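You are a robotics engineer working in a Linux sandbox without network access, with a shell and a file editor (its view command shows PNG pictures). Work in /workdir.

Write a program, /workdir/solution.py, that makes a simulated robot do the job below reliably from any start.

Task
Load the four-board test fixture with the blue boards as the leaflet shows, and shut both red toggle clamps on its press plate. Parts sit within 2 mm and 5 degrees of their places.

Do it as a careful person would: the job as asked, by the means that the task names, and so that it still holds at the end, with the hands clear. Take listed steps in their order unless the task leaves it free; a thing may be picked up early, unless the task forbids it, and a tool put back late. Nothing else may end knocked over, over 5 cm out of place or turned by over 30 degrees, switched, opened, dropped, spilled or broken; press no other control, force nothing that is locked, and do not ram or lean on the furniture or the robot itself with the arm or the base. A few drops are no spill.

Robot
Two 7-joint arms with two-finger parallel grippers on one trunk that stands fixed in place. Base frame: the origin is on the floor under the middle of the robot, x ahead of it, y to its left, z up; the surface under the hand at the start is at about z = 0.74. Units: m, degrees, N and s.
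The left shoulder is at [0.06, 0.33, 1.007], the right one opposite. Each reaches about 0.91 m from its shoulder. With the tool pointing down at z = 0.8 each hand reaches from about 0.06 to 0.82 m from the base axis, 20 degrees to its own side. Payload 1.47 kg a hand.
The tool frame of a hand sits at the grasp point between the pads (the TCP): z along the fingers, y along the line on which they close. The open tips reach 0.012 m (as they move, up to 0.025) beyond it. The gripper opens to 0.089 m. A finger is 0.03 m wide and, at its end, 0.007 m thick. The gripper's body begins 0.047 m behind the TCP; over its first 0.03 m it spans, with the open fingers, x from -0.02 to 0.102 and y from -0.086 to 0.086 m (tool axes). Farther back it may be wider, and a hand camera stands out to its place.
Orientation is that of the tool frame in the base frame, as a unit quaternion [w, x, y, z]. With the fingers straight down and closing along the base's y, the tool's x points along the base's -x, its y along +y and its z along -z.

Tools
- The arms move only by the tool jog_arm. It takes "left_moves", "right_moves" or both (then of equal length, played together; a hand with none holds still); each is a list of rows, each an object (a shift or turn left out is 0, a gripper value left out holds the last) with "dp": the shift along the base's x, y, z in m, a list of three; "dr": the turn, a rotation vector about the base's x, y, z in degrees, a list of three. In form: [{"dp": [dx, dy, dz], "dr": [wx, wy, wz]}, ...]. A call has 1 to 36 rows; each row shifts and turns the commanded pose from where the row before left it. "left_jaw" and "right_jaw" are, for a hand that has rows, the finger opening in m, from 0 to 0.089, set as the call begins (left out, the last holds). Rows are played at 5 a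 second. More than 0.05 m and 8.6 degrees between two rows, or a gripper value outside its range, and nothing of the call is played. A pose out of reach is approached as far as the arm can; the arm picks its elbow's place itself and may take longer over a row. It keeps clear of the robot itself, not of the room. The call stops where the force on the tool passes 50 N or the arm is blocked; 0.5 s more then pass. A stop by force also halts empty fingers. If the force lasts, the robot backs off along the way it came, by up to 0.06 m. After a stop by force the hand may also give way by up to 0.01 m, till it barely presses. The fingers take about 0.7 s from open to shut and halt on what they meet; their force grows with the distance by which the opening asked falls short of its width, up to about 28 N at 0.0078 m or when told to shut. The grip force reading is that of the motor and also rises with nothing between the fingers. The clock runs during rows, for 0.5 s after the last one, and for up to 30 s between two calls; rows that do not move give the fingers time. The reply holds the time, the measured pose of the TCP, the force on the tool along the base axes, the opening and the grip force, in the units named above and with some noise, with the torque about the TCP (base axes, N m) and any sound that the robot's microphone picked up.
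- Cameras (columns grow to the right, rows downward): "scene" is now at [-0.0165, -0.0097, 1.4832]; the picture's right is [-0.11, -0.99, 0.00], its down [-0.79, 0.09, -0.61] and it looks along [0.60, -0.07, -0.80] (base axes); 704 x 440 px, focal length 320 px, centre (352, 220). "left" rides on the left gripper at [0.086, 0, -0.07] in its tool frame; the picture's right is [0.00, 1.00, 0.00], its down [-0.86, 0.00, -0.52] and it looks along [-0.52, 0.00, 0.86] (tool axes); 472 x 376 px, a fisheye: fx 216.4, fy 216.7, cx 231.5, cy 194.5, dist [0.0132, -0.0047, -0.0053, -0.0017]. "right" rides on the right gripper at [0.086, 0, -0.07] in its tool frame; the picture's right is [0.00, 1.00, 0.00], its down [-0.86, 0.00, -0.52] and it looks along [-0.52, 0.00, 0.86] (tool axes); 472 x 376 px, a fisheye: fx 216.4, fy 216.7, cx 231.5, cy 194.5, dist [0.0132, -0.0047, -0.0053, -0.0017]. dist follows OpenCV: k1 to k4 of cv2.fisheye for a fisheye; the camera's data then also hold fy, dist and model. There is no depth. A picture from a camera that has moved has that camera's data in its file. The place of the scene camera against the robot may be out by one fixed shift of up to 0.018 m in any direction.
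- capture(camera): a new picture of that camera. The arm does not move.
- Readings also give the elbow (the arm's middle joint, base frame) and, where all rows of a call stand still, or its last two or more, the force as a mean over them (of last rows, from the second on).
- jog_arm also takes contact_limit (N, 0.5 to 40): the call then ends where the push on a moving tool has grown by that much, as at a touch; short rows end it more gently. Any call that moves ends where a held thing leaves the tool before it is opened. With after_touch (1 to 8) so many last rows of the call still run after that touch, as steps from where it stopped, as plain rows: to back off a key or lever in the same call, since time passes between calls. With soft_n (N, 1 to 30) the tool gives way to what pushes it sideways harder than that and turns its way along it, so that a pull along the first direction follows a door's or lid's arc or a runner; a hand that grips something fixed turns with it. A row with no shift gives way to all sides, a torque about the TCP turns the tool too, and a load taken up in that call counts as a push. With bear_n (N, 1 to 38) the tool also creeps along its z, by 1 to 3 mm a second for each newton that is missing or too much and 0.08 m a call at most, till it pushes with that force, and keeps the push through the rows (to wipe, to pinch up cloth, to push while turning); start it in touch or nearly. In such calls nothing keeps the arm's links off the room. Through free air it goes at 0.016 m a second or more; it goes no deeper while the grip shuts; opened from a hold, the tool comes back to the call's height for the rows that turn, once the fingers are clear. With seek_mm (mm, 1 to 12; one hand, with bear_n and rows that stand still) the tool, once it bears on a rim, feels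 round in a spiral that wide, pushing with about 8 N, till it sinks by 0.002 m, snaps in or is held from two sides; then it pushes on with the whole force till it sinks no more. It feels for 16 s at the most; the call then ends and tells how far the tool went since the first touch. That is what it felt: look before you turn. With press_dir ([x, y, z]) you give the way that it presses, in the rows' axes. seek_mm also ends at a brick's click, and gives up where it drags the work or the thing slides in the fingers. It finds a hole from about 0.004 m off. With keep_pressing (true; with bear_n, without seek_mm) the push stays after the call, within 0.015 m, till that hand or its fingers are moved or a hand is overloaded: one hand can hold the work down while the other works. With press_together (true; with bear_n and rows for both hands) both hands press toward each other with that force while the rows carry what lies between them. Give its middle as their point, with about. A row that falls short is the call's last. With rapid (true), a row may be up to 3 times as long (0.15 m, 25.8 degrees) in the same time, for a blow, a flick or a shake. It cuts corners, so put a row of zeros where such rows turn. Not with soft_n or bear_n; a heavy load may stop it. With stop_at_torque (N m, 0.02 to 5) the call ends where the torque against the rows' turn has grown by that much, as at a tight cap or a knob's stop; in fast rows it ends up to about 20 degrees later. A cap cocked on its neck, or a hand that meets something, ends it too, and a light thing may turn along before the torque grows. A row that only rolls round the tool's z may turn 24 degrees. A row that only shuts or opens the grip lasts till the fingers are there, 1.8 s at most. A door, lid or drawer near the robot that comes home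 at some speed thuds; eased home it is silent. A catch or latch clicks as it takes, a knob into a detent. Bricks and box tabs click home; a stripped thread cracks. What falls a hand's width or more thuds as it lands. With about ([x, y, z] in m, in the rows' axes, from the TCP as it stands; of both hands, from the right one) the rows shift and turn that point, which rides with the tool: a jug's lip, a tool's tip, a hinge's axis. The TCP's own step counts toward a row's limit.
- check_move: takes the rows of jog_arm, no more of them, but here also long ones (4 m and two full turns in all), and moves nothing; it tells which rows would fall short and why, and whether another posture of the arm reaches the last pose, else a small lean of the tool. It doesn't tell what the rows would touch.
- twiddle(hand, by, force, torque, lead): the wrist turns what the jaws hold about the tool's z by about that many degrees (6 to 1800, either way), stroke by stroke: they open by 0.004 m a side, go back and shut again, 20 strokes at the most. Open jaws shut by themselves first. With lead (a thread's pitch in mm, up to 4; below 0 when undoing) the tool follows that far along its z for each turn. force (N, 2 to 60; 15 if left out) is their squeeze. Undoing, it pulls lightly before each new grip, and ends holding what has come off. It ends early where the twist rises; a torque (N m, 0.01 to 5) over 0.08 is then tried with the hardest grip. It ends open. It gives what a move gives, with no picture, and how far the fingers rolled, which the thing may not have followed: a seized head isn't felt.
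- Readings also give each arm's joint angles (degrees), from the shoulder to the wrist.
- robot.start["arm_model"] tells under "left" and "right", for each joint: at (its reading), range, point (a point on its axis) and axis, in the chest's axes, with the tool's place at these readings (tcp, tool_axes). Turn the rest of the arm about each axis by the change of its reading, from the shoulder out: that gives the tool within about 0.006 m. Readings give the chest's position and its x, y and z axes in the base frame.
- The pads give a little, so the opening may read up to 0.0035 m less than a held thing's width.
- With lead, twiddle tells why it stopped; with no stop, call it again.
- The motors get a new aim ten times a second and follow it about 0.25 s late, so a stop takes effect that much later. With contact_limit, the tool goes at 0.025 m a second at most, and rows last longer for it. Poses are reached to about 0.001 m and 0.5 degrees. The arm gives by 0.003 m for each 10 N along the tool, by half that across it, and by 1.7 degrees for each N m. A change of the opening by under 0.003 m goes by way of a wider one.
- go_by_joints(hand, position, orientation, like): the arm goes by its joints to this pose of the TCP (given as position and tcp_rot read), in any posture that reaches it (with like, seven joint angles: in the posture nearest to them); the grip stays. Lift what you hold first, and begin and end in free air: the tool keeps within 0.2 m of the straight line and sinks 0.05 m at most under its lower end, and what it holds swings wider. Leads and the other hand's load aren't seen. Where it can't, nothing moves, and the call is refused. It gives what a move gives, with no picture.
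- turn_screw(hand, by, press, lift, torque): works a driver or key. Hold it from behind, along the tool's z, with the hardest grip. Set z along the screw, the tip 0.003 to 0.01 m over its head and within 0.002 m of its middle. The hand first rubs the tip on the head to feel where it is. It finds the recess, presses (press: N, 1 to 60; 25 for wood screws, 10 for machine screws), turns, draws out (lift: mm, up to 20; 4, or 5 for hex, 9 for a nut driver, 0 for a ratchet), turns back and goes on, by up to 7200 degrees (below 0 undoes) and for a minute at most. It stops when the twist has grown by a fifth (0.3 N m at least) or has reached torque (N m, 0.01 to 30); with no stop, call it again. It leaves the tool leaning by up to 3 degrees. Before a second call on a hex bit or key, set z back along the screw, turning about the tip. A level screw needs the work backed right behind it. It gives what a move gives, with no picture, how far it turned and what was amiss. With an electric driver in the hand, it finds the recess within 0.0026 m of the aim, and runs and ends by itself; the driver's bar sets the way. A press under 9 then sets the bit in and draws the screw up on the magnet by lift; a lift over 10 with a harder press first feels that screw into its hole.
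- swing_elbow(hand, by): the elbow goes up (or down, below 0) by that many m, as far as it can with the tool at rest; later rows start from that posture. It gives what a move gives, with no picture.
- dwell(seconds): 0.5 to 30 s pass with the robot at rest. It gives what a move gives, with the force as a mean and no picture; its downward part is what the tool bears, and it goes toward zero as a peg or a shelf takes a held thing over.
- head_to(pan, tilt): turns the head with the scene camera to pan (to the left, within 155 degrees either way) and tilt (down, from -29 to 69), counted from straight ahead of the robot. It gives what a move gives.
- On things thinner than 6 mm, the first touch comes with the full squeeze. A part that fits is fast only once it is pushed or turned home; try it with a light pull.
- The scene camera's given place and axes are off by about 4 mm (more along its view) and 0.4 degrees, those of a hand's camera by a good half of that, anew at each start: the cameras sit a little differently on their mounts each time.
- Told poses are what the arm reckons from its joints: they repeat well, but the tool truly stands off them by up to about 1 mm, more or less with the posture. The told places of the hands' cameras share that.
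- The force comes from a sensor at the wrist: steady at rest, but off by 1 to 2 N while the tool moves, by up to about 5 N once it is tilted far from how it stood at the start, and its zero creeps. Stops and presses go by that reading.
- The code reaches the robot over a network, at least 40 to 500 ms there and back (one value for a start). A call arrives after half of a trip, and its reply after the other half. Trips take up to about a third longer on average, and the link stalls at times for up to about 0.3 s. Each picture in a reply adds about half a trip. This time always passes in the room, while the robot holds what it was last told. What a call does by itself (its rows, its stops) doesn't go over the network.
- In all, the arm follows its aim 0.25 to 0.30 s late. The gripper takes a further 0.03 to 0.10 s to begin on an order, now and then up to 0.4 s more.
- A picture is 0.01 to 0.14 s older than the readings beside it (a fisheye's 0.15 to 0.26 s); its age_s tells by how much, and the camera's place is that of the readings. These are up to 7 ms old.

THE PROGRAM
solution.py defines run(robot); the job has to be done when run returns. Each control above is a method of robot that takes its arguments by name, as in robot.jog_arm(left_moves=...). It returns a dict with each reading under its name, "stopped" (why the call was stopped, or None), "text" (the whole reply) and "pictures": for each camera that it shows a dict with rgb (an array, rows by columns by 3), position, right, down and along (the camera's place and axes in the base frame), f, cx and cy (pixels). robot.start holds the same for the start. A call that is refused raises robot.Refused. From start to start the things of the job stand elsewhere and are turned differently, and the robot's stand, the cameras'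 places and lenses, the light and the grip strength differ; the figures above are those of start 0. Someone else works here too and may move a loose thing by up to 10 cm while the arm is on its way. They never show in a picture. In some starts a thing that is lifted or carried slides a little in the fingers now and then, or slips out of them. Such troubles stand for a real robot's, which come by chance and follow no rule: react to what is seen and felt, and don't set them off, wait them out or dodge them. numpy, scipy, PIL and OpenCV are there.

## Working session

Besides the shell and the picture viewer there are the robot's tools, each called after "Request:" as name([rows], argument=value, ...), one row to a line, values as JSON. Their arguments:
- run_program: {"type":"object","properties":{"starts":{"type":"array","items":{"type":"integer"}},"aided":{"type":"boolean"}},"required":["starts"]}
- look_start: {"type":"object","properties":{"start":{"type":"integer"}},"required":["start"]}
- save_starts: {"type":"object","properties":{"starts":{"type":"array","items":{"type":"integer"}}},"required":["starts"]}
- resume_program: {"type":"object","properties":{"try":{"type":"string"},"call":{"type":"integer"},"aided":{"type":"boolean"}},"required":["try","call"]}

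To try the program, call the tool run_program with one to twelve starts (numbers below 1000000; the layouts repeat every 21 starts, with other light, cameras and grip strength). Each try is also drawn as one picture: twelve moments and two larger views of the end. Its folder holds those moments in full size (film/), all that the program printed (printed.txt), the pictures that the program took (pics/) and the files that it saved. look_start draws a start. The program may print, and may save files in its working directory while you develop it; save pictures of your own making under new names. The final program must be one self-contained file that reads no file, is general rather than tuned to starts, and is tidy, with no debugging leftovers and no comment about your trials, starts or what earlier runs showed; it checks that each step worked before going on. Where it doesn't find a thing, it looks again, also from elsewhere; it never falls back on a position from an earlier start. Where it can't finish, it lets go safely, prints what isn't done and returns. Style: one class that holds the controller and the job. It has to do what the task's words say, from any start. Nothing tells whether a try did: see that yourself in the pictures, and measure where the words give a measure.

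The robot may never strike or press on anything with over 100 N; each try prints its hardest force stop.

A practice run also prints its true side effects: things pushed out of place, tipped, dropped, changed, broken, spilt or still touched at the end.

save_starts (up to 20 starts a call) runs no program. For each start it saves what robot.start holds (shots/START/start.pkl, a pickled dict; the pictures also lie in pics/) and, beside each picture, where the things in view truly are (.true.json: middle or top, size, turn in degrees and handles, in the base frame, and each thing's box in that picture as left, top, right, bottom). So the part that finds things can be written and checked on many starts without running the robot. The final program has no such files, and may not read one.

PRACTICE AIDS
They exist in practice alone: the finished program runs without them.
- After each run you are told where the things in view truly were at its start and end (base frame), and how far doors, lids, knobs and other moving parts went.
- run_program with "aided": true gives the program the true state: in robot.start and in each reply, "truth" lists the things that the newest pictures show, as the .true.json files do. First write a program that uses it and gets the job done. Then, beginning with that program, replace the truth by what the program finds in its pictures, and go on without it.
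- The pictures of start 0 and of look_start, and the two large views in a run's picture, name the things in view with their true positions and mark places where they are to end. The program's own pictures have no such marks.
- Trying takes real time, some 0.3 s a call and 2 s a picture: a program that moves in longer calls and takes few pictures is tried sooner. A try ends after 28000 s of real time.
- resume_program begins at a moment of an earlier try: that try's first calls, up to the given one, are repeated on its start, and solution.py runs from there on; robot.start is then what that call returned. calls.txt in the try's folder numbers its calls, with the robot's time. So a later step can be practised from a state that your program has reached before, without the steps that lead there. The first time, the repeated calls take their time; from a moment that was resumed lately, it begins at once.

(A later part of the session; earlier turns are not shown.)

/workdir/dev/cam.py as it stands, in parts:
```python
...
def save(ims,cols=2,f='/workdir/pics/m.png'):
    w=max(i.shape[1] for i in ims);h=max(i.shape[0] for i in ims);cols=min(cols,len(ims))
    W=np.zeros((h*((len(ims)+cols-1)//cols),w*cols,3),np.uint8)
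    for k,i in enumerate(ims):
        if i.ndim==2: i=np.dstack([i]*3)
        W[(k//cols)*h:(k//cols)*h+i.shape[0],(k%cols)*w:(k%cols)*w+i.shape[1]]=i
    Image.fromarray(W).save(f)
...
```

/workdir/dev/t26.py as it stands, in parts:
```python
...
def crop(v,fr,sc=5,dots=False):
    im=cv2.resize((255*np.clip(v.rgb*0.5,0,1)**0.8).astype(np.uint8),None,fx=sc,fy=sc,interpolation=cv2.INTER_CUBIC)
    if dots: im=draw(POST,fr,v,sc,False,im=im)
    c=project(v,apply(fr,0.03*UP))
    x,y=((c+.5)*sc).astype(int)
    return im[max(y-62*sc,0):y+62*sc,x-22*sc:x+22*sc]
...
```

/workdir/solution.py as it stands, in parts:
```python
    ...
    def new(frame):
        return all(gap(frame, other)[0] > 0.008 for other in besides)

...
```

Request:
run_program(starts=[160,167,168,169,170,171,172,173,174,175,176,177])

```text
start 160: the program ran to its end; ended at 474 s after 179 calls; force stops 0; side effects: none; picture: runs/032_start160/film.png
truly, at the start (base frame, m): guide post middle [0.758, -0.325, 0.78], turned 90.0 degrees; guide post middle [0.758, -0.375, 0.78], turned 90.0 degrees; probe nest middle [0.649, 0.328, 0.752], turned -10.0 degrees; timer board middle [0.369, -0.008, 0.749], turned 162.0 degrees; timer board middle [0.493, -0.137, 0.758], turned 11.0 degrees; timer board middle [0.462, -0.23, 0.755], turned -10.0 degrees; timer board middle [0.396, -0.151, 0.749], turned -89.0 degrees; press plate middle [0.542, -0.428, 0.772], turned 62.0 degrees; second clamp bar middle [0.638, -0.188, 0.871], turned to 88.0 degrees (shut 0.0, open 88.0); second toggle clamp middle [0.638, -0.227, 0.854], turned to 58.0 degrees (shut 0.0, open 58.0); first clamp bar middle [0.638, 0.088, 0.871], turned to 88.0 degrees (shut 0.0, open 88.0); first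 toggle clamp middle [0.638, 0.128, 0.854], turned to 58.0 degrees (shut 0.0, open 58.0)
truly, at the end (base frame, m): guide post middle [0.69, 0.056, 0.8], turned 148.0 degrees; guide post middle [0.69, -0.156, 0.8], turned 77.0 degrees; probe nest middle [0.638, -0.05, 0.794], turned -90.0 degrees; timer board middle [0.67, 0.002, 0.802], turned -90.0 degrees; timer board middle [0.607, -0.102, 0.802], turned -90.0 degrees; timer board middle [0.669, -0.103, 0.802], turned -90.0 degrees; timer board middle [0.607, 0.001, 0.802], turned -90.0 degrees; press plate middle [0.638, -0.05, 0.819], turned -90.0 degrees; second toggle clamp middle [0.638, -0.185, 0.877], turned to -0.0 degrees (shut 0.0, open 58.0); second clamp bar middle [0.638, -0.163, 0.835], turned to 0.0 degrees (shut 0.0, open 88.0); first toggle clamp middle [0.638, 0.085, 0.877], turned to -0.0 degrees (shut 0.0, open 58.0)
truly, parts that move: second clamp bar turns from 0 (shut) to 88 (open) degrees: 88 at the start, 0 to 88 on the way, 0 at the end; second toggle clamp turns from 0 (shut) to 58 (open) degrees: 58 at the start, -0 to 58 on the way, -0 at the end; first clamp bar turns from 0 (shut) to 88 (open) degrees: 88 at the start, 0 to 88 on the way, 0 at the end; first toggle clamp turns from 0 (shut) to 58 (open) degrees: 58 at the start, -0 to 58 on the way, -0 at the end
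The fixture is loaded and both clamps are shut.

start 167: the program ran to its end; ended at 542 s after 221 calls; force stops 0; side effects: none; picture: runs/032_start167/film.png
truly, at the start (base frame, m): guide post middle [0.808, -0.225, 0.78], turned 90.0 degrees; guide post middle [0.808, -0.275, 0.78], turned 90.0 degrees; probe nest middle [0.58, 0.448, 0.752], turned -76.0 degrees; timer board middle [0.474, 0.23, 0.749], turned 121.0 degrees; timer board middle [0.571, 0.169, 0.755], turned 75.0 degrees; timer board middle [0.446, 0.117, 0.749], turned 31.0 degrees; timer board middle [0.512, -0.05, 0.755], turned 56.0 degrees; press plate middle [0.588, -0.31, 0.772], turned 73.0 degrees; second clamp bar middle [0.688, -0.088, 0.871], turned to 88.0 degrees (shut 0.0, open 88.0); second toggle clamp middle [0.688, -0.127, 0.854], turned to 58.0 degrees (shut 0.0, open 58.0); first clamp bar middle [0.688, 0.188, 0.871], turned to 88.0 degrees (shut 0.0, open 88.0); first toggle clamp middle [0.688, 0.227, 0.854], turned to 58.0 degrees (shut 0.0, open 58.0)
truly, at the end (base frame, m): guide post middle [0.74, -0.056, 0.8], turned 78.0 degrees; guide post middle [0.74, 0.156, 0.8], turned 105.0 degrees; probe nest middle [0.688, 0.05, 0.794], turned -90.0 degrees; timer board middle [0.657, -0.002, 0.802], turned -90.0 degrees; timer board middle [0.719, -0.002, 0.802], turned -90.0 degrees; timer board middle [0.657, 0.102, 0.802], turned -90.0 degrees; timer board middle [0.72, 0.102, 0.802], turned -90.0 degrees; press plate middle [0.689, 0.05, 0.819], turned -90.0 degrees; first toggle clamp middle [0.688, 0.185, 0.877], turned to -0.0 degrees (shut 0.0, open 58.0)
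truly, parts that move: second clamp bar turns from 0 (shut) to 88 (open) degrees: 88 at the start, 0 to 88 on the way, 0 at the end; second toggle clamp turns from 0 (shut) to 58 (open) degrees: 58 at the start, -0 to 58 on the way, -0 at the end; first clamp bar turns from 0 (shut) to 88 (open) degrees: 88 at the start, 0 to 88 on the way, 0 at the end; first toggle clamp turns from 0 (shut) to 58 (open) degrees: 58 at the start, -0 to 58 on the way, -0 at the end
The fixture is loaded and both clamps are shut.

start 168: the program ran to its end; ended at 528 s after 209 calls; force stops 0; side effects: none; picture: runs/032_start168/film.png
truly, at the start (base frame, m): guide post middle [0.758, -0.325, 0.78], turned 90.0 degrees; guide post middle [0.758, -0.375, 0.78], turned 90.0 degrees; probe nest middle [0.572, 0.298, 0.752], turned 142.0 degrees; timer board middle [0.369, -0.109, 0.749], turned -90.0 degrees; timer board middle [0.356, -0.209, 0.749], turned -170.0 degrees; timer board middle [0.349, -0.004, 0.749], turned 110.0 degrees; timer board middle [0.474, -0.047, 0.757], turned -132.0 degrees; press plate middle [0.579, -0.439, 0.772], turned -96.0 degrees; first clamp bar middle [0.638, 0.088, 0.871], turned to 88.0 degrees (shut 0.0, open 88.0); first toggle clamp middle [0.638, 0.128, 0.854], turned to 58.0 degrees (shut 0.0, open 58.0); second clamp bar middle [0.638, -0.188, 0.871], turned to 88.0 degrees (shut 0.0, open 88.0); second toggle clamp middle [0.638, -0.227, 0.854], turned to 58.0 degrees (shut 0.0, open 58.0)
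truly, at the end (base frame, m): guide post middle [0.69, 0.057, 0.801], turned -169.0 degrees; guide post middle [0.69, -0.156, 0.8], turned 15.0 degrees; probe nest middle [0.639, -0.05, 0.794], turned -90.0 degrees; timer board middle [0.608, -0.102, 0.802], turned -90.0 degrees; timer board middle [0.67, -0.102, 0.802], turned -90.0 degrees; timer board middle [0.608, 0.002, 0.802], turned -90.0 degrees; timer board middle [0.67, 0.002, 0.802], turned -90.0 degrees; press plate middle [0.638, -0.05, 0.819], turned -90.0 degrees; second toggle clamp middle [0.638, -0.185, 0.877], turned to -0.0 degrees (shut 0.0, open 58.0); second clamp bar middle [0.638, -0.163, 0.835], turned to 0.0 degrees (shut 0.0, open 88.0); first toggle clamp middle [0.638, 0.085, 0.877], turned to -0.0 degrees (shut 0.0, open 58.0)
truly, parts that move: first clamp bar turns from 0 (shut) to 88 (open) degrees: 88 at the start, 0 to 88 on the way, 0 at the end; first toggle clamp turns from 0 (shut) to 58 (open) degrees: 58 at the start, -0 to 58 on the way, -0 at the end; second clamp bar turns from 0 (shut) to 88 (open) degrees: 88 at the start, 0 to 88 on the way, 0 at the end; second toggle clamp turns from 0 (shut) to 58 (open) degrees: 58 at the start, -0 to 58 on the way, -0 at the end
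Trouble: the guide post slipped out of the fingers.
Trouble: the board is no longer where it was.
The fixture is loaded and both clamps are shut.

start 169: the program ran to its end; ended at 592 s after 227 calls; force stops 0; side effects: none; picture: runs/032_start169/film.png
truly, at the start (base frame, m): guide post middle [0.758, -0.275, 0.78], turned 90.0 degrees; guide post middle [0.758, -0.325, 0.78], turned 90.0 degrees; probe nest middle [0.525, 0.39, 0.752], turned 158.0 degrees; timer board middle [0.564, 0.221, 0.749], turned -91.0 degrees; timer board middle [0.358, -0.006, 0.749], turned 8.0 degrees; timer board middle [0.649, 0.233, 0.749], turned -17.0 degrees; timer board middle [0.496, -0.04, 0.758], turned -130.0 degrees; press plate middle [0.502, -0.337, 0.772], turned -152.0 degrees; first clamp bar middle [0.638, 0.138, 0.871], turned to 88.0 degrees (shut 0.0, open 88.0); first toggle clamp middle [0.638, 0.178, 0.854], turned to 58.0 degrees (shut 0.0, open 58.0); second clamp bar middle [0.638, -0.138, 0.871], turned to 88.0 degrees (shut 0.0, open 88.0); second toggle clamp middle [0.638, -0.177, 0.854], turned to 58.0 degrees (shut 0.0, open 58.0)
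truly, at the end (base frame, m): guide post middle [0.69, 0.106, 0.8], turned 92.0 degrees; guide post middle [0.69, -0.106, 0.8], turned -152.0 degrees; probe nest middle [0.637, 0.001, 0.794], turned -90.0 degrees; timer board middle [0.668, -0.051, 0.802], turned -90.0 degrees; timer board middle [0.606, -0.051, 0.802], turned -90.0 degrees; timer board middle [0.606, 0.053, 0.802], turned -90.0 degrees; timer board middle [0.669, 0.053, 0.802], turned -90.0 degrees; press plate middle [0.638, 0.001, 0.819], turned -90.0 degrees; first toggle clamp middle [0.638, 0.135, 0.877], turned to -0.0 degrees (shut 0.0, open 58.0); second toggle clamp middle [0.638, -0.135, 0.877], turned to -0.0 degrees (shut 0.0, open 58.0); first clamp bar middle [0.638, 0.113, 0.835], turned to 0.0 degrees (shut 0.0, open 88.0); second clamp bar middle [0.638, -0.113, 0.835], turned to 0.0 degrees (shut 0.0, open 88.0)
truly, parts that move: first clamp bar turns from 0 (shut) to 88 (open) degrees: 88 at the start, 0 to 88 on the way, 0 at the end; first toggle clamp turns from 0 (shut) to 58 (open) degrees: 58 at the start, -0 to 58 on the way, -0 at the end; second clamp bar turns from 0 (shut) to 88 (open) degrees: 88 at the start, 0 to 88 on the way, 0 at the end; second toggle clamp turns from 0 (shut) to 58 (open) degrees: 58 at the start, -0 to 58 on the way, -0 at the end
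Trouble: the guide post slipped out of the fingers.
The fixture is loaded and both clamps are shut.

start 170: the program ran to its end; ended at 471 s after 216 calls; force stops 0; side effects: none; picture: runs/032_start170/film.png
truly, at the start (base frame, m): guide post middle [0.808, -0.325, 0.78], turned 90.0 degrees; guide post middle [0.808, -0.375, 0.78], turned 90.0 degrees; probe nest middle [0.59, 0.299, 0.752], turned -6.0 degrees; timer board middle [0.432, 0.156, 0.749], turned 12.0 degrees; timer board middle [0.496, 0.055, 0.754], turned 59.0 degrees; timer board middle [0.734, -0.294, 0.749], turned 21.0 degrees; timer board middle [0.428, -0.067, 0.749], turned -7.0 degrees; press plate middle [0.537, -0.403, 0.772], turned 58.0 degrees; first clamp bar middle [0.688, 0.088, 0.871], turned to 88.0 degrees (shut 0.0, open 88.0); first toggle clamp middle [0.688, 0.128, 0.854], turned to 58.0 degrees (shut 0.0, open 58.0)
truly, at the end (base frame, m): guide post middle [0.74, 0.056, 0.8], turned 134.0 degrees; probe nest middle [0.689, -0.05, 0.794], turned -90.0 degrees; timer board middle [0.657, -0.102, 0.802], turned -90.0 degrees; timer board middle [0.719, -0.102, 0.802], turned -90.0 degrees; timer board middle [0.719, 0.002, 0.802], turned -90.0 degrees; timer board middle [0.657, 0.002, 0.802], turned -90.0 degrees; press plate middle [0.688, -0.049, 0.819], turned -90.0 degrees; second toggle clamp middle [0.688, -0.185, 0.877], turned to -0.0 degrees (shut 0.0, open 58.0)
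truly, parts that move: first clamp bar turns from 0 (shut) to 88 (open) degrees: 88 at the start, 0 to 88 on the way, 0 at the end; first toggle clamp turns from 0 (shut) to 58 (open) degrees: 58 at the start, -0 to 58 on the way, -0 at the end; second toggle clamp turns from 0 (shut) to 58 (open) degrees: 58 at the start, -0 to 58 on the way, -0 at the end; second clamp bar turns from 0 (shut) to 88 (open) degrees: 88 at the start, 0 to 88 on the way, 0 at the end
The fixture is loaded and both clamps are shut.

start 171: the program ran to its end; ended at 511 s after 212 calls; force stops 0; side effects: none; picture: runs/032_start171/film.png
truly, at the start (base frame, m): guide post middle [0.758, -0.325, 0.78], turned 90.0 degrees; guide post middle [0.758, -0.375, 0.78], turned 90.0 degrees; probe nest middle [0.559, 0.301, 0.752], turned 18.0 degrees; timer board middle [0.493, 0.047, 0.758], turned -89.0 degrees; timer board middle [0.4, -0.264, 0.749], turned -28.0 degrees; timer board middle [0.404, -0.103, 0.749], turned -155.0 degrees; timer board middle [0.381, 0.043, 0.749], turned 40.0 degrees; press plate middle [0.58, -0.431, 0.772], turned -75.0 degrees; first clamp bar middle [0.638, 0.088, 0.871], turned to 88.0 degrees (shut 0.0, open 88.0); first toggle clamp middle [0.638, 0.127, 0.854], turned to 58.0 degrees (shut 0.0, open 58.0); second clamp bar middle [0.638, -0.188, 0.871], turned to 88.0 degrees (shut 0.0, open 88.0); second toggle clamp middle [0.638, -0.227, 0.854], turned to 58.0 degrees (shut 0.0, open 58.0)
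truly, at the end (base frame, m): guide post middle [0.69, 0.056, 0.8], turned 148.0 degrees; guide post middle [0.69, -0.156, 0.8], turned 13.0 degrees; probe nest middle [0.639, -0.051, 0.794], turned -90.0 degrees; timer board middle [0.669, 0.001, 0.802], turned -90.0 degrees; timer board middle [0.67, -0.103, 0.802], turned -90.0 degrees; timer board middle [0.607, 0.001, 0.802], turned -90.0 degrees; timer board middle [0.608, -0.103, 0.802], turned -90.0 degrees; press plate middle [0.638, -0.051, 0.819], turned -90.0 degrees; second toggle clamp middle [0.638, -0.185, 0.877], turned to -0.0 degrees (shut 0.0, open 58.0); second clamp bar middle [0.638, -0.163, 0.835], turned to 0.0 degrees (shut 0.0, open 88.0); first toggle clamp middle [0.638, 0.085, 0.877], turned to -0.0 degrees (shut 0.0, open 58.0)
truly, parts that move: first clamp bar turns from 0 (shut) to 88 (open) degrees: 88 at the start, 0 to 88 on the way, 0 at the end; first toggle clamp turns from 0 (shut) to 58 (open) degrees: 58 at the start, -0 to 58 on the way, -0 at the end; second clamp bar turns from 0 (shut) to 88 (open) degrees: 88 at the start, 0 to 88 on the way, 0 at the end; second toggle clamp turns from 0 (shut) to 58 (open) degrees: 58 at the start, -0 to 58 on the way, -0 at the end
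Trouble: the fingers missed the board.
The fixture is loaded and both clamps are shut.

start 172: the program ran to its end; ended at 455 s after 195 calls; force stops 0; side effects: none; picture: runs/032_start172/film.png
truly, at the start (base frame, m): guide post middle [0.758, -0.325, 0.78], turned 90.0 degrees; guide post middle [0.758, -0.375, 0.78], turned 90.0 degrees; probe nest middle [0.588, 0.299, 0.752], turned 147.0 degrees; timer board middle [0.489, 0.007, 0.758], turned -92.0 degrees; timer board middle [0.318, -0.091, 0.749], turned -91.0 degrees; timer board middle [0.482, -0.079, 0.758], turned -15.0 degrees; timer board middle [0.668, -0.293, 0.749], turned 10.0 degrees; press plate middle [0.597, -0.453, 0.772], turned 170.0 degrees; first clamp bar middle [0.638, 0.088, 0.871], turned to 88.0 degrees (shut 0.0, open 88.0); first toggle clamp middle [0.638, 0.128, 0.854], turned to 58.0 degrees (shut 0.0, open 58.0); second clamp bar middle [0.638, -0.188, 0.871], turned to 88.0 degrees (shut 0.0, open 88.0); second toggle clamp middle [0.638, -0.227, 0.854], turned to 58.0 degrees (shut 0.0, open 58.0); leaflet middle [0.848, -0.029, 0.873], turned -91.0 degrees
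truly, at the end (base frame, m): guide post middle [0.69, 0.056, 0.8], turned 149.0 degrees; guide post middle [0.69, -0.156, 0.8], turned 104.0 degrees; probe nest middle [0.638, -0.049, 0.794], turned -90.0 degrees; timer board middle [0.607, -0.101, 0.802], turned -90.0 degrees; timer board middle [0.607, 0.002, 0.802], turned -90.0 degrees; timer board middle [0.669, 0.002, 0.802], turned -90.0 degrees; timer board middle [0.668, -0.102, 0.802], turned -90.0 degrees; press plate middle [0.638, -0.049, 0.819], turned -90.0 degrees; second toggle clamp middle [0.638, -0.185, 0.877], turned to -0.0 degrees (shut 0.0, open 58.0); second clamp bar middle [0.638, -0.163, 0.835], turned to 0.0 degrees (shut 0.0, open 88.0); first toggle clamp middle [0.638, 0.085, 0.877], turned to -0.0 degrees (shut 0.0, open 58.0)
truly, parts that move: first clamp bar turns from 0 (shut) to 88 (open) degrees: 88 at the start, 0 to 88 on the way, 0 at the end; first toggle clamp turns from 0 (shut) to 58 (open) degrees: 58 at the start, -0 to 58 on the way, -0 at the end; second clamp bar turns from 0 (shut) to 88 (open) degrees: 88 at the start, 0 to 88 on the way, 0 at the end; second toggle clamp turns from 0 (shut) to 58 (open) degrees: 58 at the start, -0 to 58 on the way, -0 at the end
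The fixture is loaded and both clamps are shut.

start 173: the program ran to its end; ended at 493 s after 213 calls; force stops 0; side effects: none; picture: runs/032_start173/film.png
truly, at the start (base frame, m): guide post middle [0.808, -0.325, 0.78], turned 90.0 degrees; guide post middle [0.808, -0.375, 0.78], turned 90.0 degrees; probe nest middle [0.638, 0.334, 0.752], turned 131.0 degrees; timer board middle [0.458, -0.075, 0.749], turned 83.0 degrees; timer board middle [0.428, 0.061, 0.749], turned -18.0 degrees; timer board middle [0.55, -0.09, 0.758], turned -179.0 degrees; timer board middle [0.454, -0.224, 0.749], turned 144.0 degrees; press plate middle [0.608, -0.401, 0.772], turned 159.0 degrees; second clamp bar middle [0.688, -0.188, 0.871], turned to 88.0 degrees (shut 0.0, open 88.0); second toggle clamp middle [0.688, -0.227, 0.854], turned to 58.0 degrees (shut 0.0, open 58.0); first clamp bar middle [0.688, 0.088, 0.871], turned to 88.0 degrees (shut 0.0, open 88.0); first toggle clamp middle [0.688, 0.128, 0.854], turned to 58.0 degrees (shut 0.0, open 58.0)
truly, at the end (base frame, m): guide post middle [0.74, 0.056, 0.8], turned 135.0 degrees; probe nest middle [0.688, -0.049, 0.794], turned -90.0 degrees; timer board middle [0.719, 0.003, 0.802], turned -90.0 degrees; timer board middle [0.657, 0.003, 0.802], turned -90.0 degrees; timer board middle [0.657, -0.101, 0.802], turned -90.0 degrees; timer board middle [0.719, -0.101, 0.802], turned -90.0 degrees; press plate middle [0.688, -0.05, 0.819], turned -90.0 degrees; second toggle clamp middle [0.688, -0.185, 0.877], turned to -0.0 degrees (shut 0.0, open 58.0)
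truly, parts that move: second clamp bar turns from 0 (shut) to 88 (open) degrees: 88 at the start, 0 to 88 on the way, 0 at the end; second toggle clamp turns from 0 (shut) to 58 (open) degrees: 58 at the start, -0 to 58 on the way, -0 at the end; first clamp bar turns from 0 (shut) to 88 (open) degrees: 88 at the start, 0 to 88 on the way, 0 at the end; first toggle clamp turns from 0 (shut) to 58 (open) degrees: 58 at the start, -0 to 58 on the way, -0 at the end
Trouble: the probe nest is no longer where it was.
The fixture is loaded and both clamps are shut.

start 174: the program ran to its end; ended at 406 s after 182 calls; force stops 0; side effects: none; picture: runs/032_start174/film.png
truly, at the start (base frame, m): guide post middle [0.808, -0.325, 0.78], turned 90.0 degrees; guide post middle [0.808, -0.375, 0.78], turned 90.0 degrees; probe nest middle [0.661, 0.3, 0.752], turned -42.0 degrees; timer board middle [0.456, 0.066, 0.749], turned -20.0 degrees; timer board middle [0.561, -0.108, 0.757], turned -111.0 degrees; timer board middle [0.44, -0.066, 0.749], turned -161.0 degrees; timer board middle [0.506, -0.236, 0.754], turned -173.0 degrees; press plate middle [0.535, -0.384, 0.772], turned 7.0 degrees; second clamp bar middle [0.688, -0.188, 0.871], turned to 88.0 degrees (shut 0.0, open 88.0); second toggle clamp middle [0.688, -0.227, 0.854], turned to 58.0 degrees (shut 0.0, open 58.0); first clamp bar middle [0.688, 0.088, 0.871], turned to 88.0 degrees (shut 0.0, open 88.0); first toggle clamp middle [0.688, 0.128, 0.854], turned to 58.0 degrees (shut 0.0, open 58.0)
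truly, at the end (base frame, m): guide post middle [0.74, -0.156, 0.801], turned 90.0 degrees; guide post middle [0.74, 0.056, 0.801], turned 135.0 degrees; probe nest middle [0.689, -0.049, 0.794], turned -90.0 degrees; timer board middle [0.657, 0.002, 0.802], turned -90.0 degrees; timer board middle [0.658, -0.101, 0.802], turned -90.0 degrees; timer board middle [0.719, -0.101, 0.802], turned -90.0 degrees; timer board middle [0.719, 0.003, 0.802], turned -90.0 degrees; press plate middle [0.688, -0.05, 0.819], turned -90.0 degrees; second toggle clamp middle [0.688, -0.185, 0.877], turned to -0.0 degrees (shut 0.0, open 58.0)
truly, parts that move: second clamp bar turns from 0 (shut) to 88 (open) degrees: 88 at the start, 0 to 88 on the way, 0 at the end; second toggle clamp turns from 0 (shut) to 58 (open) degrees: 58 at the start, -0 to 58 on the way, -0 at the end; first clamp bar turns from 0 (shut) to 88 (open) degrees: 88 at the start, 0 to 88 on the way, 0 at the end; first toggle clamp turns from 0 (shut) to 58 (open) degrees: 58 at the start, -0 to 58 on the way, -0 at the end
The fixture is loaded and both clamps are shut.

start 175: the program ran to its end; ended at 496 s after 208 calls; force stops 0; side effects: none; picture: runs/032_start175/film.png
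truly, at the start (base frame, m): guide post middle [0.758, -0.325, 0.78], turned 90.0 degrees; guide post middle [0.758, -0.375, 0.78], turned 90.0 degrees; probe nest middle [0.669, 0.321, 0.752], turned -173.0 degrees; timer board middle [0.346, -0.063, 0.749], turned -176.0 degrees; timer board middle [0.382, 0.027, 0.749], turned 108.0 degrees; timer board middle [0.491, -0.078, 0.758], turned 32.0 degrees; timer board middle [0.404, -0.16, 0.749], turned -86.0 degrees; press plate middle [0.548, -0.435, 0.772], turned -157.0 degrees; second clamp bar middle [0.638, -0.188, 0.871], turned to 88.0 degrees (shut 0.0, open 88.0); second toggle clamp middle [0.638, -0.227, 0.854], turned to 58.0 degrees (shut 0.0, open 58.0); first clamp bar middle [0.638, 0.088, 0.871], turned to 88.0 degrees (shut 0.0, open 88.0); first toggle clamp middle [0.638, 0.128, 0.854], turned to 58.0 degrees (shut 0.0, open 58.0)
truly, at the end (base frame, m): guide post middle [0.69, 0.056, 0.8], turned 120.0 degrees; probe nest middle [0.638, -0.049, 0.794], turned -90.0 degrees; timer board middle [0.668, 0.003, 0.802], turned -90.0 degrees; timer board middle [0.669, -0.101, 0.802], turned -90.0 degrees; timer board middle [0.607, -0.101, 0.802], turned -90.0 degrees; timer board middle [0.607, 0.002, 0.802], turned -90.0 degrees; press plate middle [0.638, -0.05, 0.819], turned -90.0 degrees; second toggle clamp middle [0.638, -0.185, 0.877], turned to -0.0 degrees (shut 0.0, open 58.0); second clamp bar middle [0.638, -0.163, 0.835], turned to 0.0 degrees (shut 0.0, open 88.0); first toggle clamp middle [0.638, 0.085, 0.877], turned to -0.0 degrees (shut 0.0, open 58.0)
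truly, parts that move: second clamp bar turns from 0 (shut) to 88 (open) degrees: 88 at the start, 0 to 88 on the way, 0 at the end; second toggle clamp turns from 0 (shut) to 58 (open) degrees: 58 at the start, -0 to 58 on the way, -0 at the end; first clamp bar turns from 0 (shut) to 88 (open) degrees: 88 at the start, 0 to 88 on the way, 0 at the end; first toggle clamp turns from 0 (shut) to 58 (open) degrees: 58 at the start, -0 to 58 on the way, -0 at the end
Trouble: the fingers missed the board.
The fixture is loaded and both clamps are shut.

start 176: the program ran to its end; ended at 596 s after 204 calls; force stops 0; side effects: none; picture: runs/032_start176/film.png
truly, at the start (base frame, m): guide post middle [0.808, -0.325, 0.78], turned 90.0 degrees; guide post middle [0.808, -0.375, 0.78], turned 90.0 degrees; probe nest middle [0.685, 0.342, 0.752], turned -132.0 degrees; timer board middle [0.549, 0.062, 0.758], turned 21.0 degrees; timer board middle [0.47, -0.047, 0.749], turned 0.0 degrees; timer board middle [0.57, -0.176, 0.756], turned -109.0 degrees; timer board middle [0.486, -0.216, 0.75], turned 114.0 degrees; press plate middle [0.616, -0.442, 0.772], turned 72.0 degrees; first clamp bar middle [0.688, 0.088, 0.871], turned to 88.0 degrees (shut 0.0, open 88.0); first toggle clamp middle [0.688, 0.127, 0.854], turned to 58.0 degrees (shut 0.0, open 58.0)
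truly, at the end (base frame, m): guide post middle [0.74, 0.056, 0.801], turned 105.0 degrees; guide post middle [0.74, -0.156, 0.8], turned 52.0 degrees; probe nest middle [0.688, -0.05, 0.794], turned -90.0 degrees; timer board middle [0.657, -0.102, 0.802], turned -90.0 degrees; timer board middle [0.656, 0.002, 0.802], turned -90.0 degrees; timer board middle [0.718, 0.002, 0.802], turned -90.0 degrees; timer board middle [0.719, -0.102, 0.802], turned -90.0 degrees; press plate middle [0.687, -0.05, 0.819], turned -90.0 degrees; second toggle clamp middle [0.688, -0.185, 0.877], turned to -0.0 degrees (shut 0.0, open 58.0)
truly, parts that move: first clamp bar turns from 0 (shut) to 88 (open) degrees: 88 at the start, 0 to 88 on the way, 0 at the end; first toggle clamp turns from 0 (shut) to 58 (open) degrees: 58 at the start, -0 to 58 on the way, -0 at the end; second toggle clamp turns from 0 (shut) to 58 (open) degrees: 58 at the start, -0 to 58 on the way, -0 at the end; second clamp bar turns from 0 (shut) to 88 (open) degrees: 88 at the start, 0 to 88 on the way, 0 at the end
Trouble: the guide post slipped out of the fingers.
The fixture is loaded and both clamps are shut.

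start 177: the program ran to its end; ended at 531 s after 195 calls; force stops 0; side effects: none; picture: runs/032_start177/film.png
truly, at the start (base frame, m): guide post middle [0.808, -0.375, 0.78], turned 90.0 degrees; guide post middle [0.808, -0.425, 0.78], turned 90.0 degrees; probe nest middle [0.556, 0.28, 0.752], turned 132.0 degrees; timer board middle [0.475, 0.02, 0.749], turned 62.0 degrees; timer board middle [0.561, -0.241, 0.757], turned -127.0 degrees; timer board middle [0.428, -0.117, 0.749], turned 106.0 degrees; timer board middle [0.485, -0.333, 0.749], turned 159.0 degrees; press plate middle [0.668, -0.442, 0.772], turned 91.0 degrees; first clamp bar middle [0.688, 0.038, 0.871], turned to 88.0 degrees (shut 0.0, open 88.0); first toggle clamp middle [0.688, 0.078, 0.854], turned to 58.0 degrees (shut 0.0, open 58.0); second clamp bar middle [0.688, -0.238, 0.871], turned to 88.0 degrees (shut 0.0, open 88.0); second toggle clamp middle [0.688, -0.277, 0.854], turned to 58.0 degrees (shut 0.0, open 58.0)
truly, at the end (base frame, m): guide post middle [0.74, -0.206, 0.801], turned 90.0 degrees; guide post middle [0.741, 0.006, 0.801], turned 123.0 degrees; probe nest middle [0.689, -0.099, 0.794], turned -90.0 degrees; timer board middle [0.72, -0.151, 0.802], turned -90.0 degrees; timer board middle [0.658, -0.151, 0.802], turned -90.0 degrees; timer board middle [0.658, -0.047, 0.802], turned -90.0 degrees; timer board middle [0.72, -0.047, 0.802], turned -90.0 degrees; press plate middle [0.689, -0.1, 0.819], turned -90.0 degrees; second toggle clamp middle [0.688, -0.235, 0.877], turned to -0.0 degrees (shut 0.0, open 58.0); second clamp bar middle [0.688, -0.213, 0.835], turned to 0.0 degrees (shut 0.0, open 88.0)
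truly, parts that move: first clamp bar turns from 0 (shut) to 88 (open) degrees: 88 at the start, 0 to 88 on the way, 0 at the end; first toggle clamp turns from 0 (shut) to 58 (open) degrees: 58 at the start, -0 to 58 on the way, -0 at the end; second clamp bar turns from 0 (shut) to 88 (open) degrees: 88 at the start, 0 to 88 on the way, 0 at the end; second toggle clamp turns from 0 (shut) to 58 (open) degrees: 58 at the start, -0 to 58 on the way, -0 at the end
Trouble: the probe nest slipped out of the fingers.
Trouble: the fingers missed the board.
Trouble: the board was not seen to sit right.
The fixture is loaded and both clamps are shut.
```

```bash
cd /workdir; cp solution.py sol_032.py; rm -rf src_v8; cp -r src src_v8; cat > dev/ends.py <<'E'
import sys,glob,os
from PIL import Image, ImageDraw
run=sys.argv[1]; ds=sorted(glob.glob(f'/workdir/runs/{run}_start*'))
W=Image.new('RGB',(400*4,330*((len(ds)+3)//4)))
for i,d in enumerate(ds):
    f=sorted(glob.glob(d+'/film/*.png'))[-1]
    im=Image.open(f).convert('RGB'); w,h=im.size
    im=im.crop((int(w*.35),int(h*.27),int(w*.70),int(h*.73))).resize((400,330),Image.LANCZOS)
    ImageDraw.Draw(im).text((5,5),os.path.basename(d),fill=(255,255,0))
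    W.paste(im,(400*(i%4),330*(i//4)))
W.save('/tmp/ends.png')
E
python dev/ends.py 032
```

```text
(no output)
```

View /tmp/ends.png

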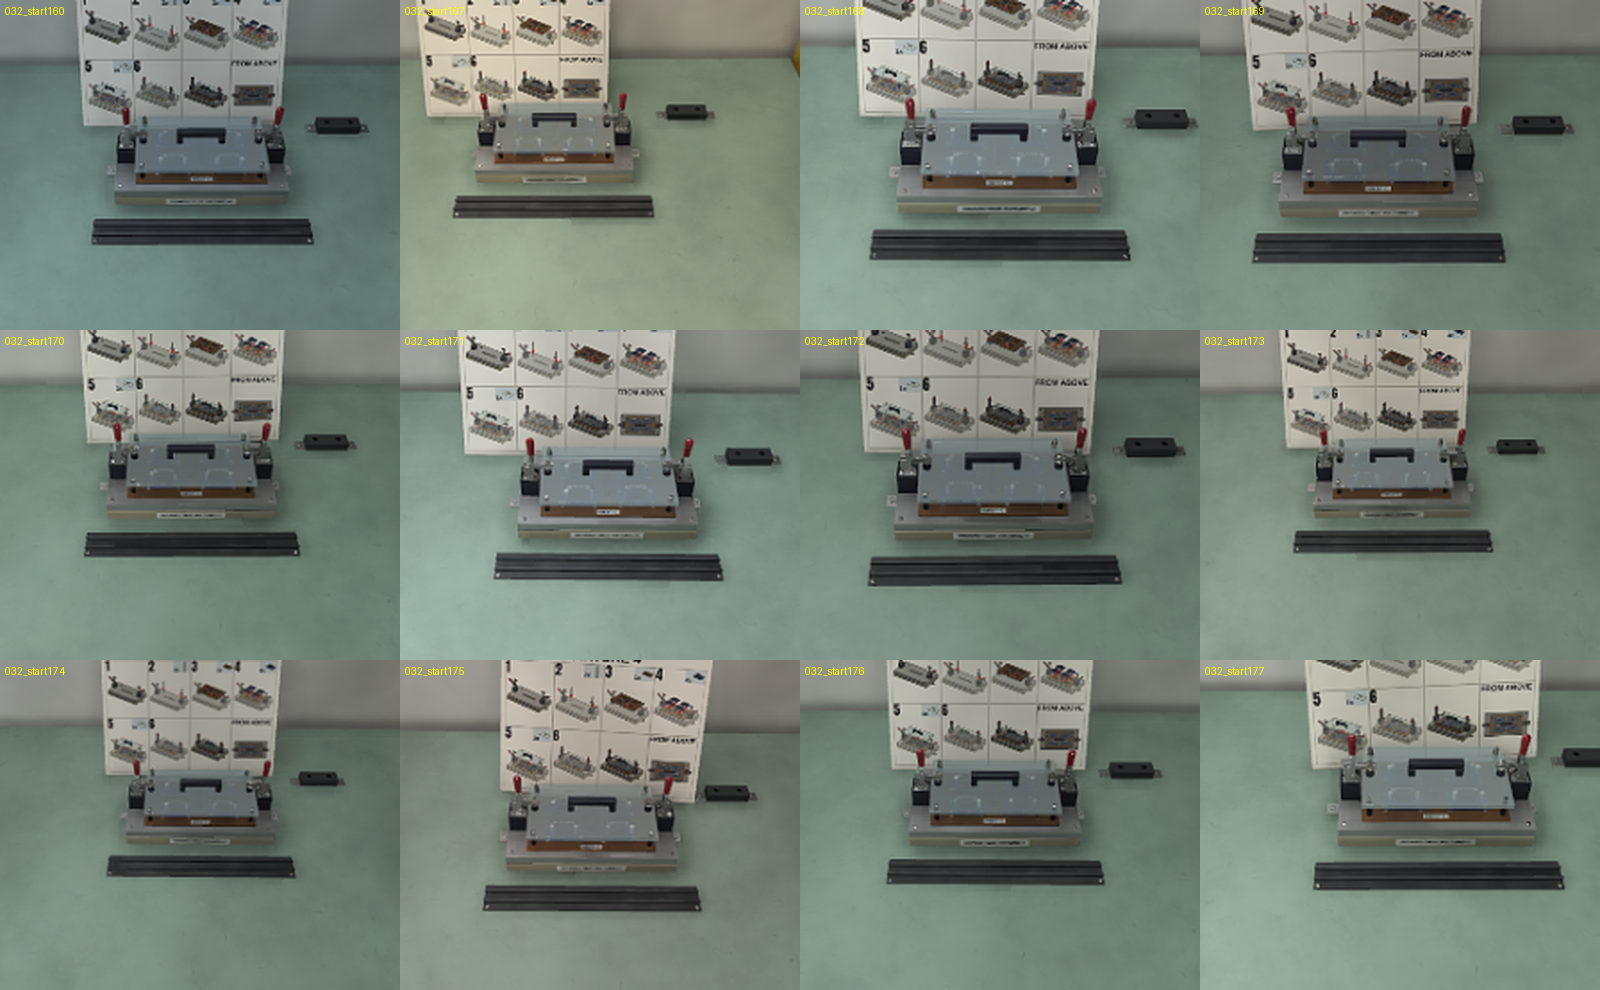

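```bash
cd /workdir; python - <<'E'
import glob,os
from PIL import Image, ImageDraw
W=Image.new('RGB',(472*3,376*3))
for r,s in enumerate((170,173,175)):
    fs=sorted(f for f in glob.glob(f'runs/032_start{s}/pics/*.png') if 'scene' not in f)[-3:]
    for c,f in enumerate(fs):
        im=Image.open(f).convert('RGB').point(lambda v:min(255,int(v*1.4))); ImageDraw.Draw(im).text((5,5),f'{s} '+os.path.basename(f),fill=(255,255,0)); W.paste(im,(472*c,376*r))
W.save('/tmp/m.png')
E
```

```text
(no output)
```

View /tmp/m.png

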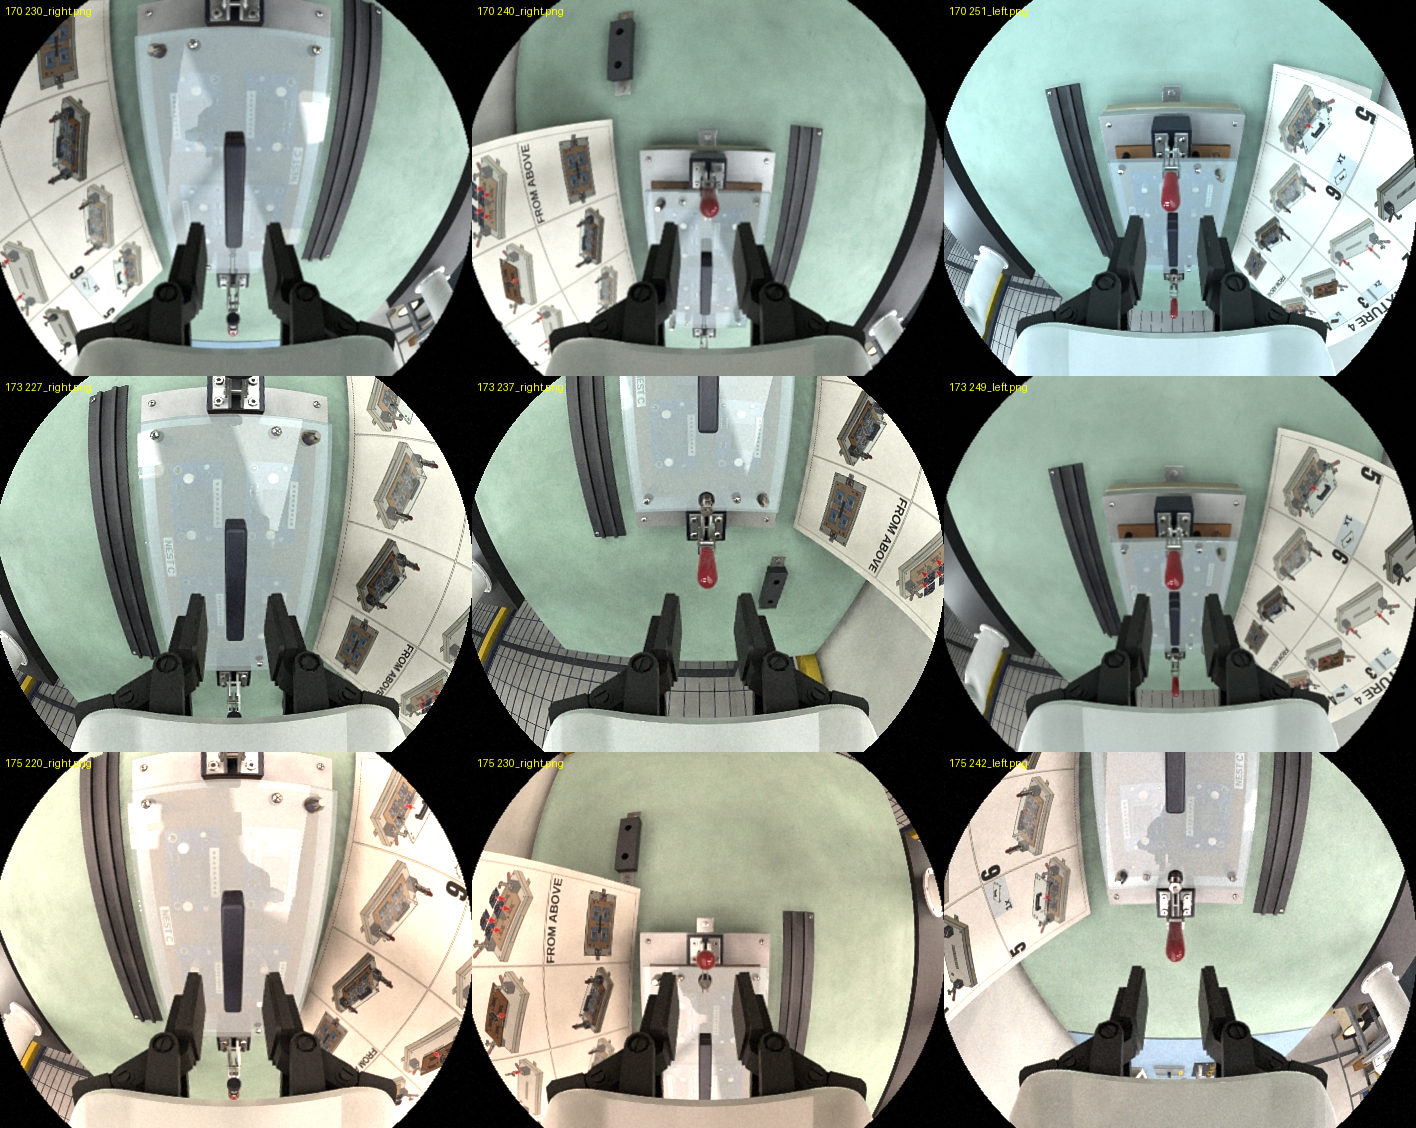

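```bash
cd /workdir; for s in 171 175 177; do echo == $s; awk '{printf "%s:%s ", $1, substr($4,1,1)}' runs/032_start$s/calls.txt | cut -c1-10; ls runs/032_start$s/pics/*.png | wc -l; done; cat > dev/sheet.py <<'E'
import sys,glob,os
from PIL import Image, ImageDraw
d,a,b=sys.argv[1],int(sys.argv[2]),int(sys.argv[3]); sc=float(sys.argv[4]) if len(sys.argv)>4 else 0.5
fs=[f for f in sorted(glob.glob(f'/workdir/runs/{d}/pics/*.png')) if 'scene' not in f and a<=int(os.path.basename(f)[:3])<=b]
w,h=int(472*sc),int(376*sc); n=int(1660//w)
W=Image.new('RGB',(w*n,h*((len(fs)+n-1)//n)))
for i,f in enumerate(fs):
    im=Image.open(f).convert('RGB').point(lambda v:min(255,int(v*1.25))).resize((w,h),Image.LANCZOS); ImageDraw.Draw(im).text((3,3),os.path.basename(f)[:5],fill=(255,255,0)); W.paste(im,(w*(i%n),h*(i//n)))
W.save('/tmp/m.png')
E
python dev/sheet.py 032_start175 85 225
```

```text
== 171
1:g 2:g 3:
63
== 175
1:g 2:g 3:
64
== 177
1:g 2:g 3:
60
```

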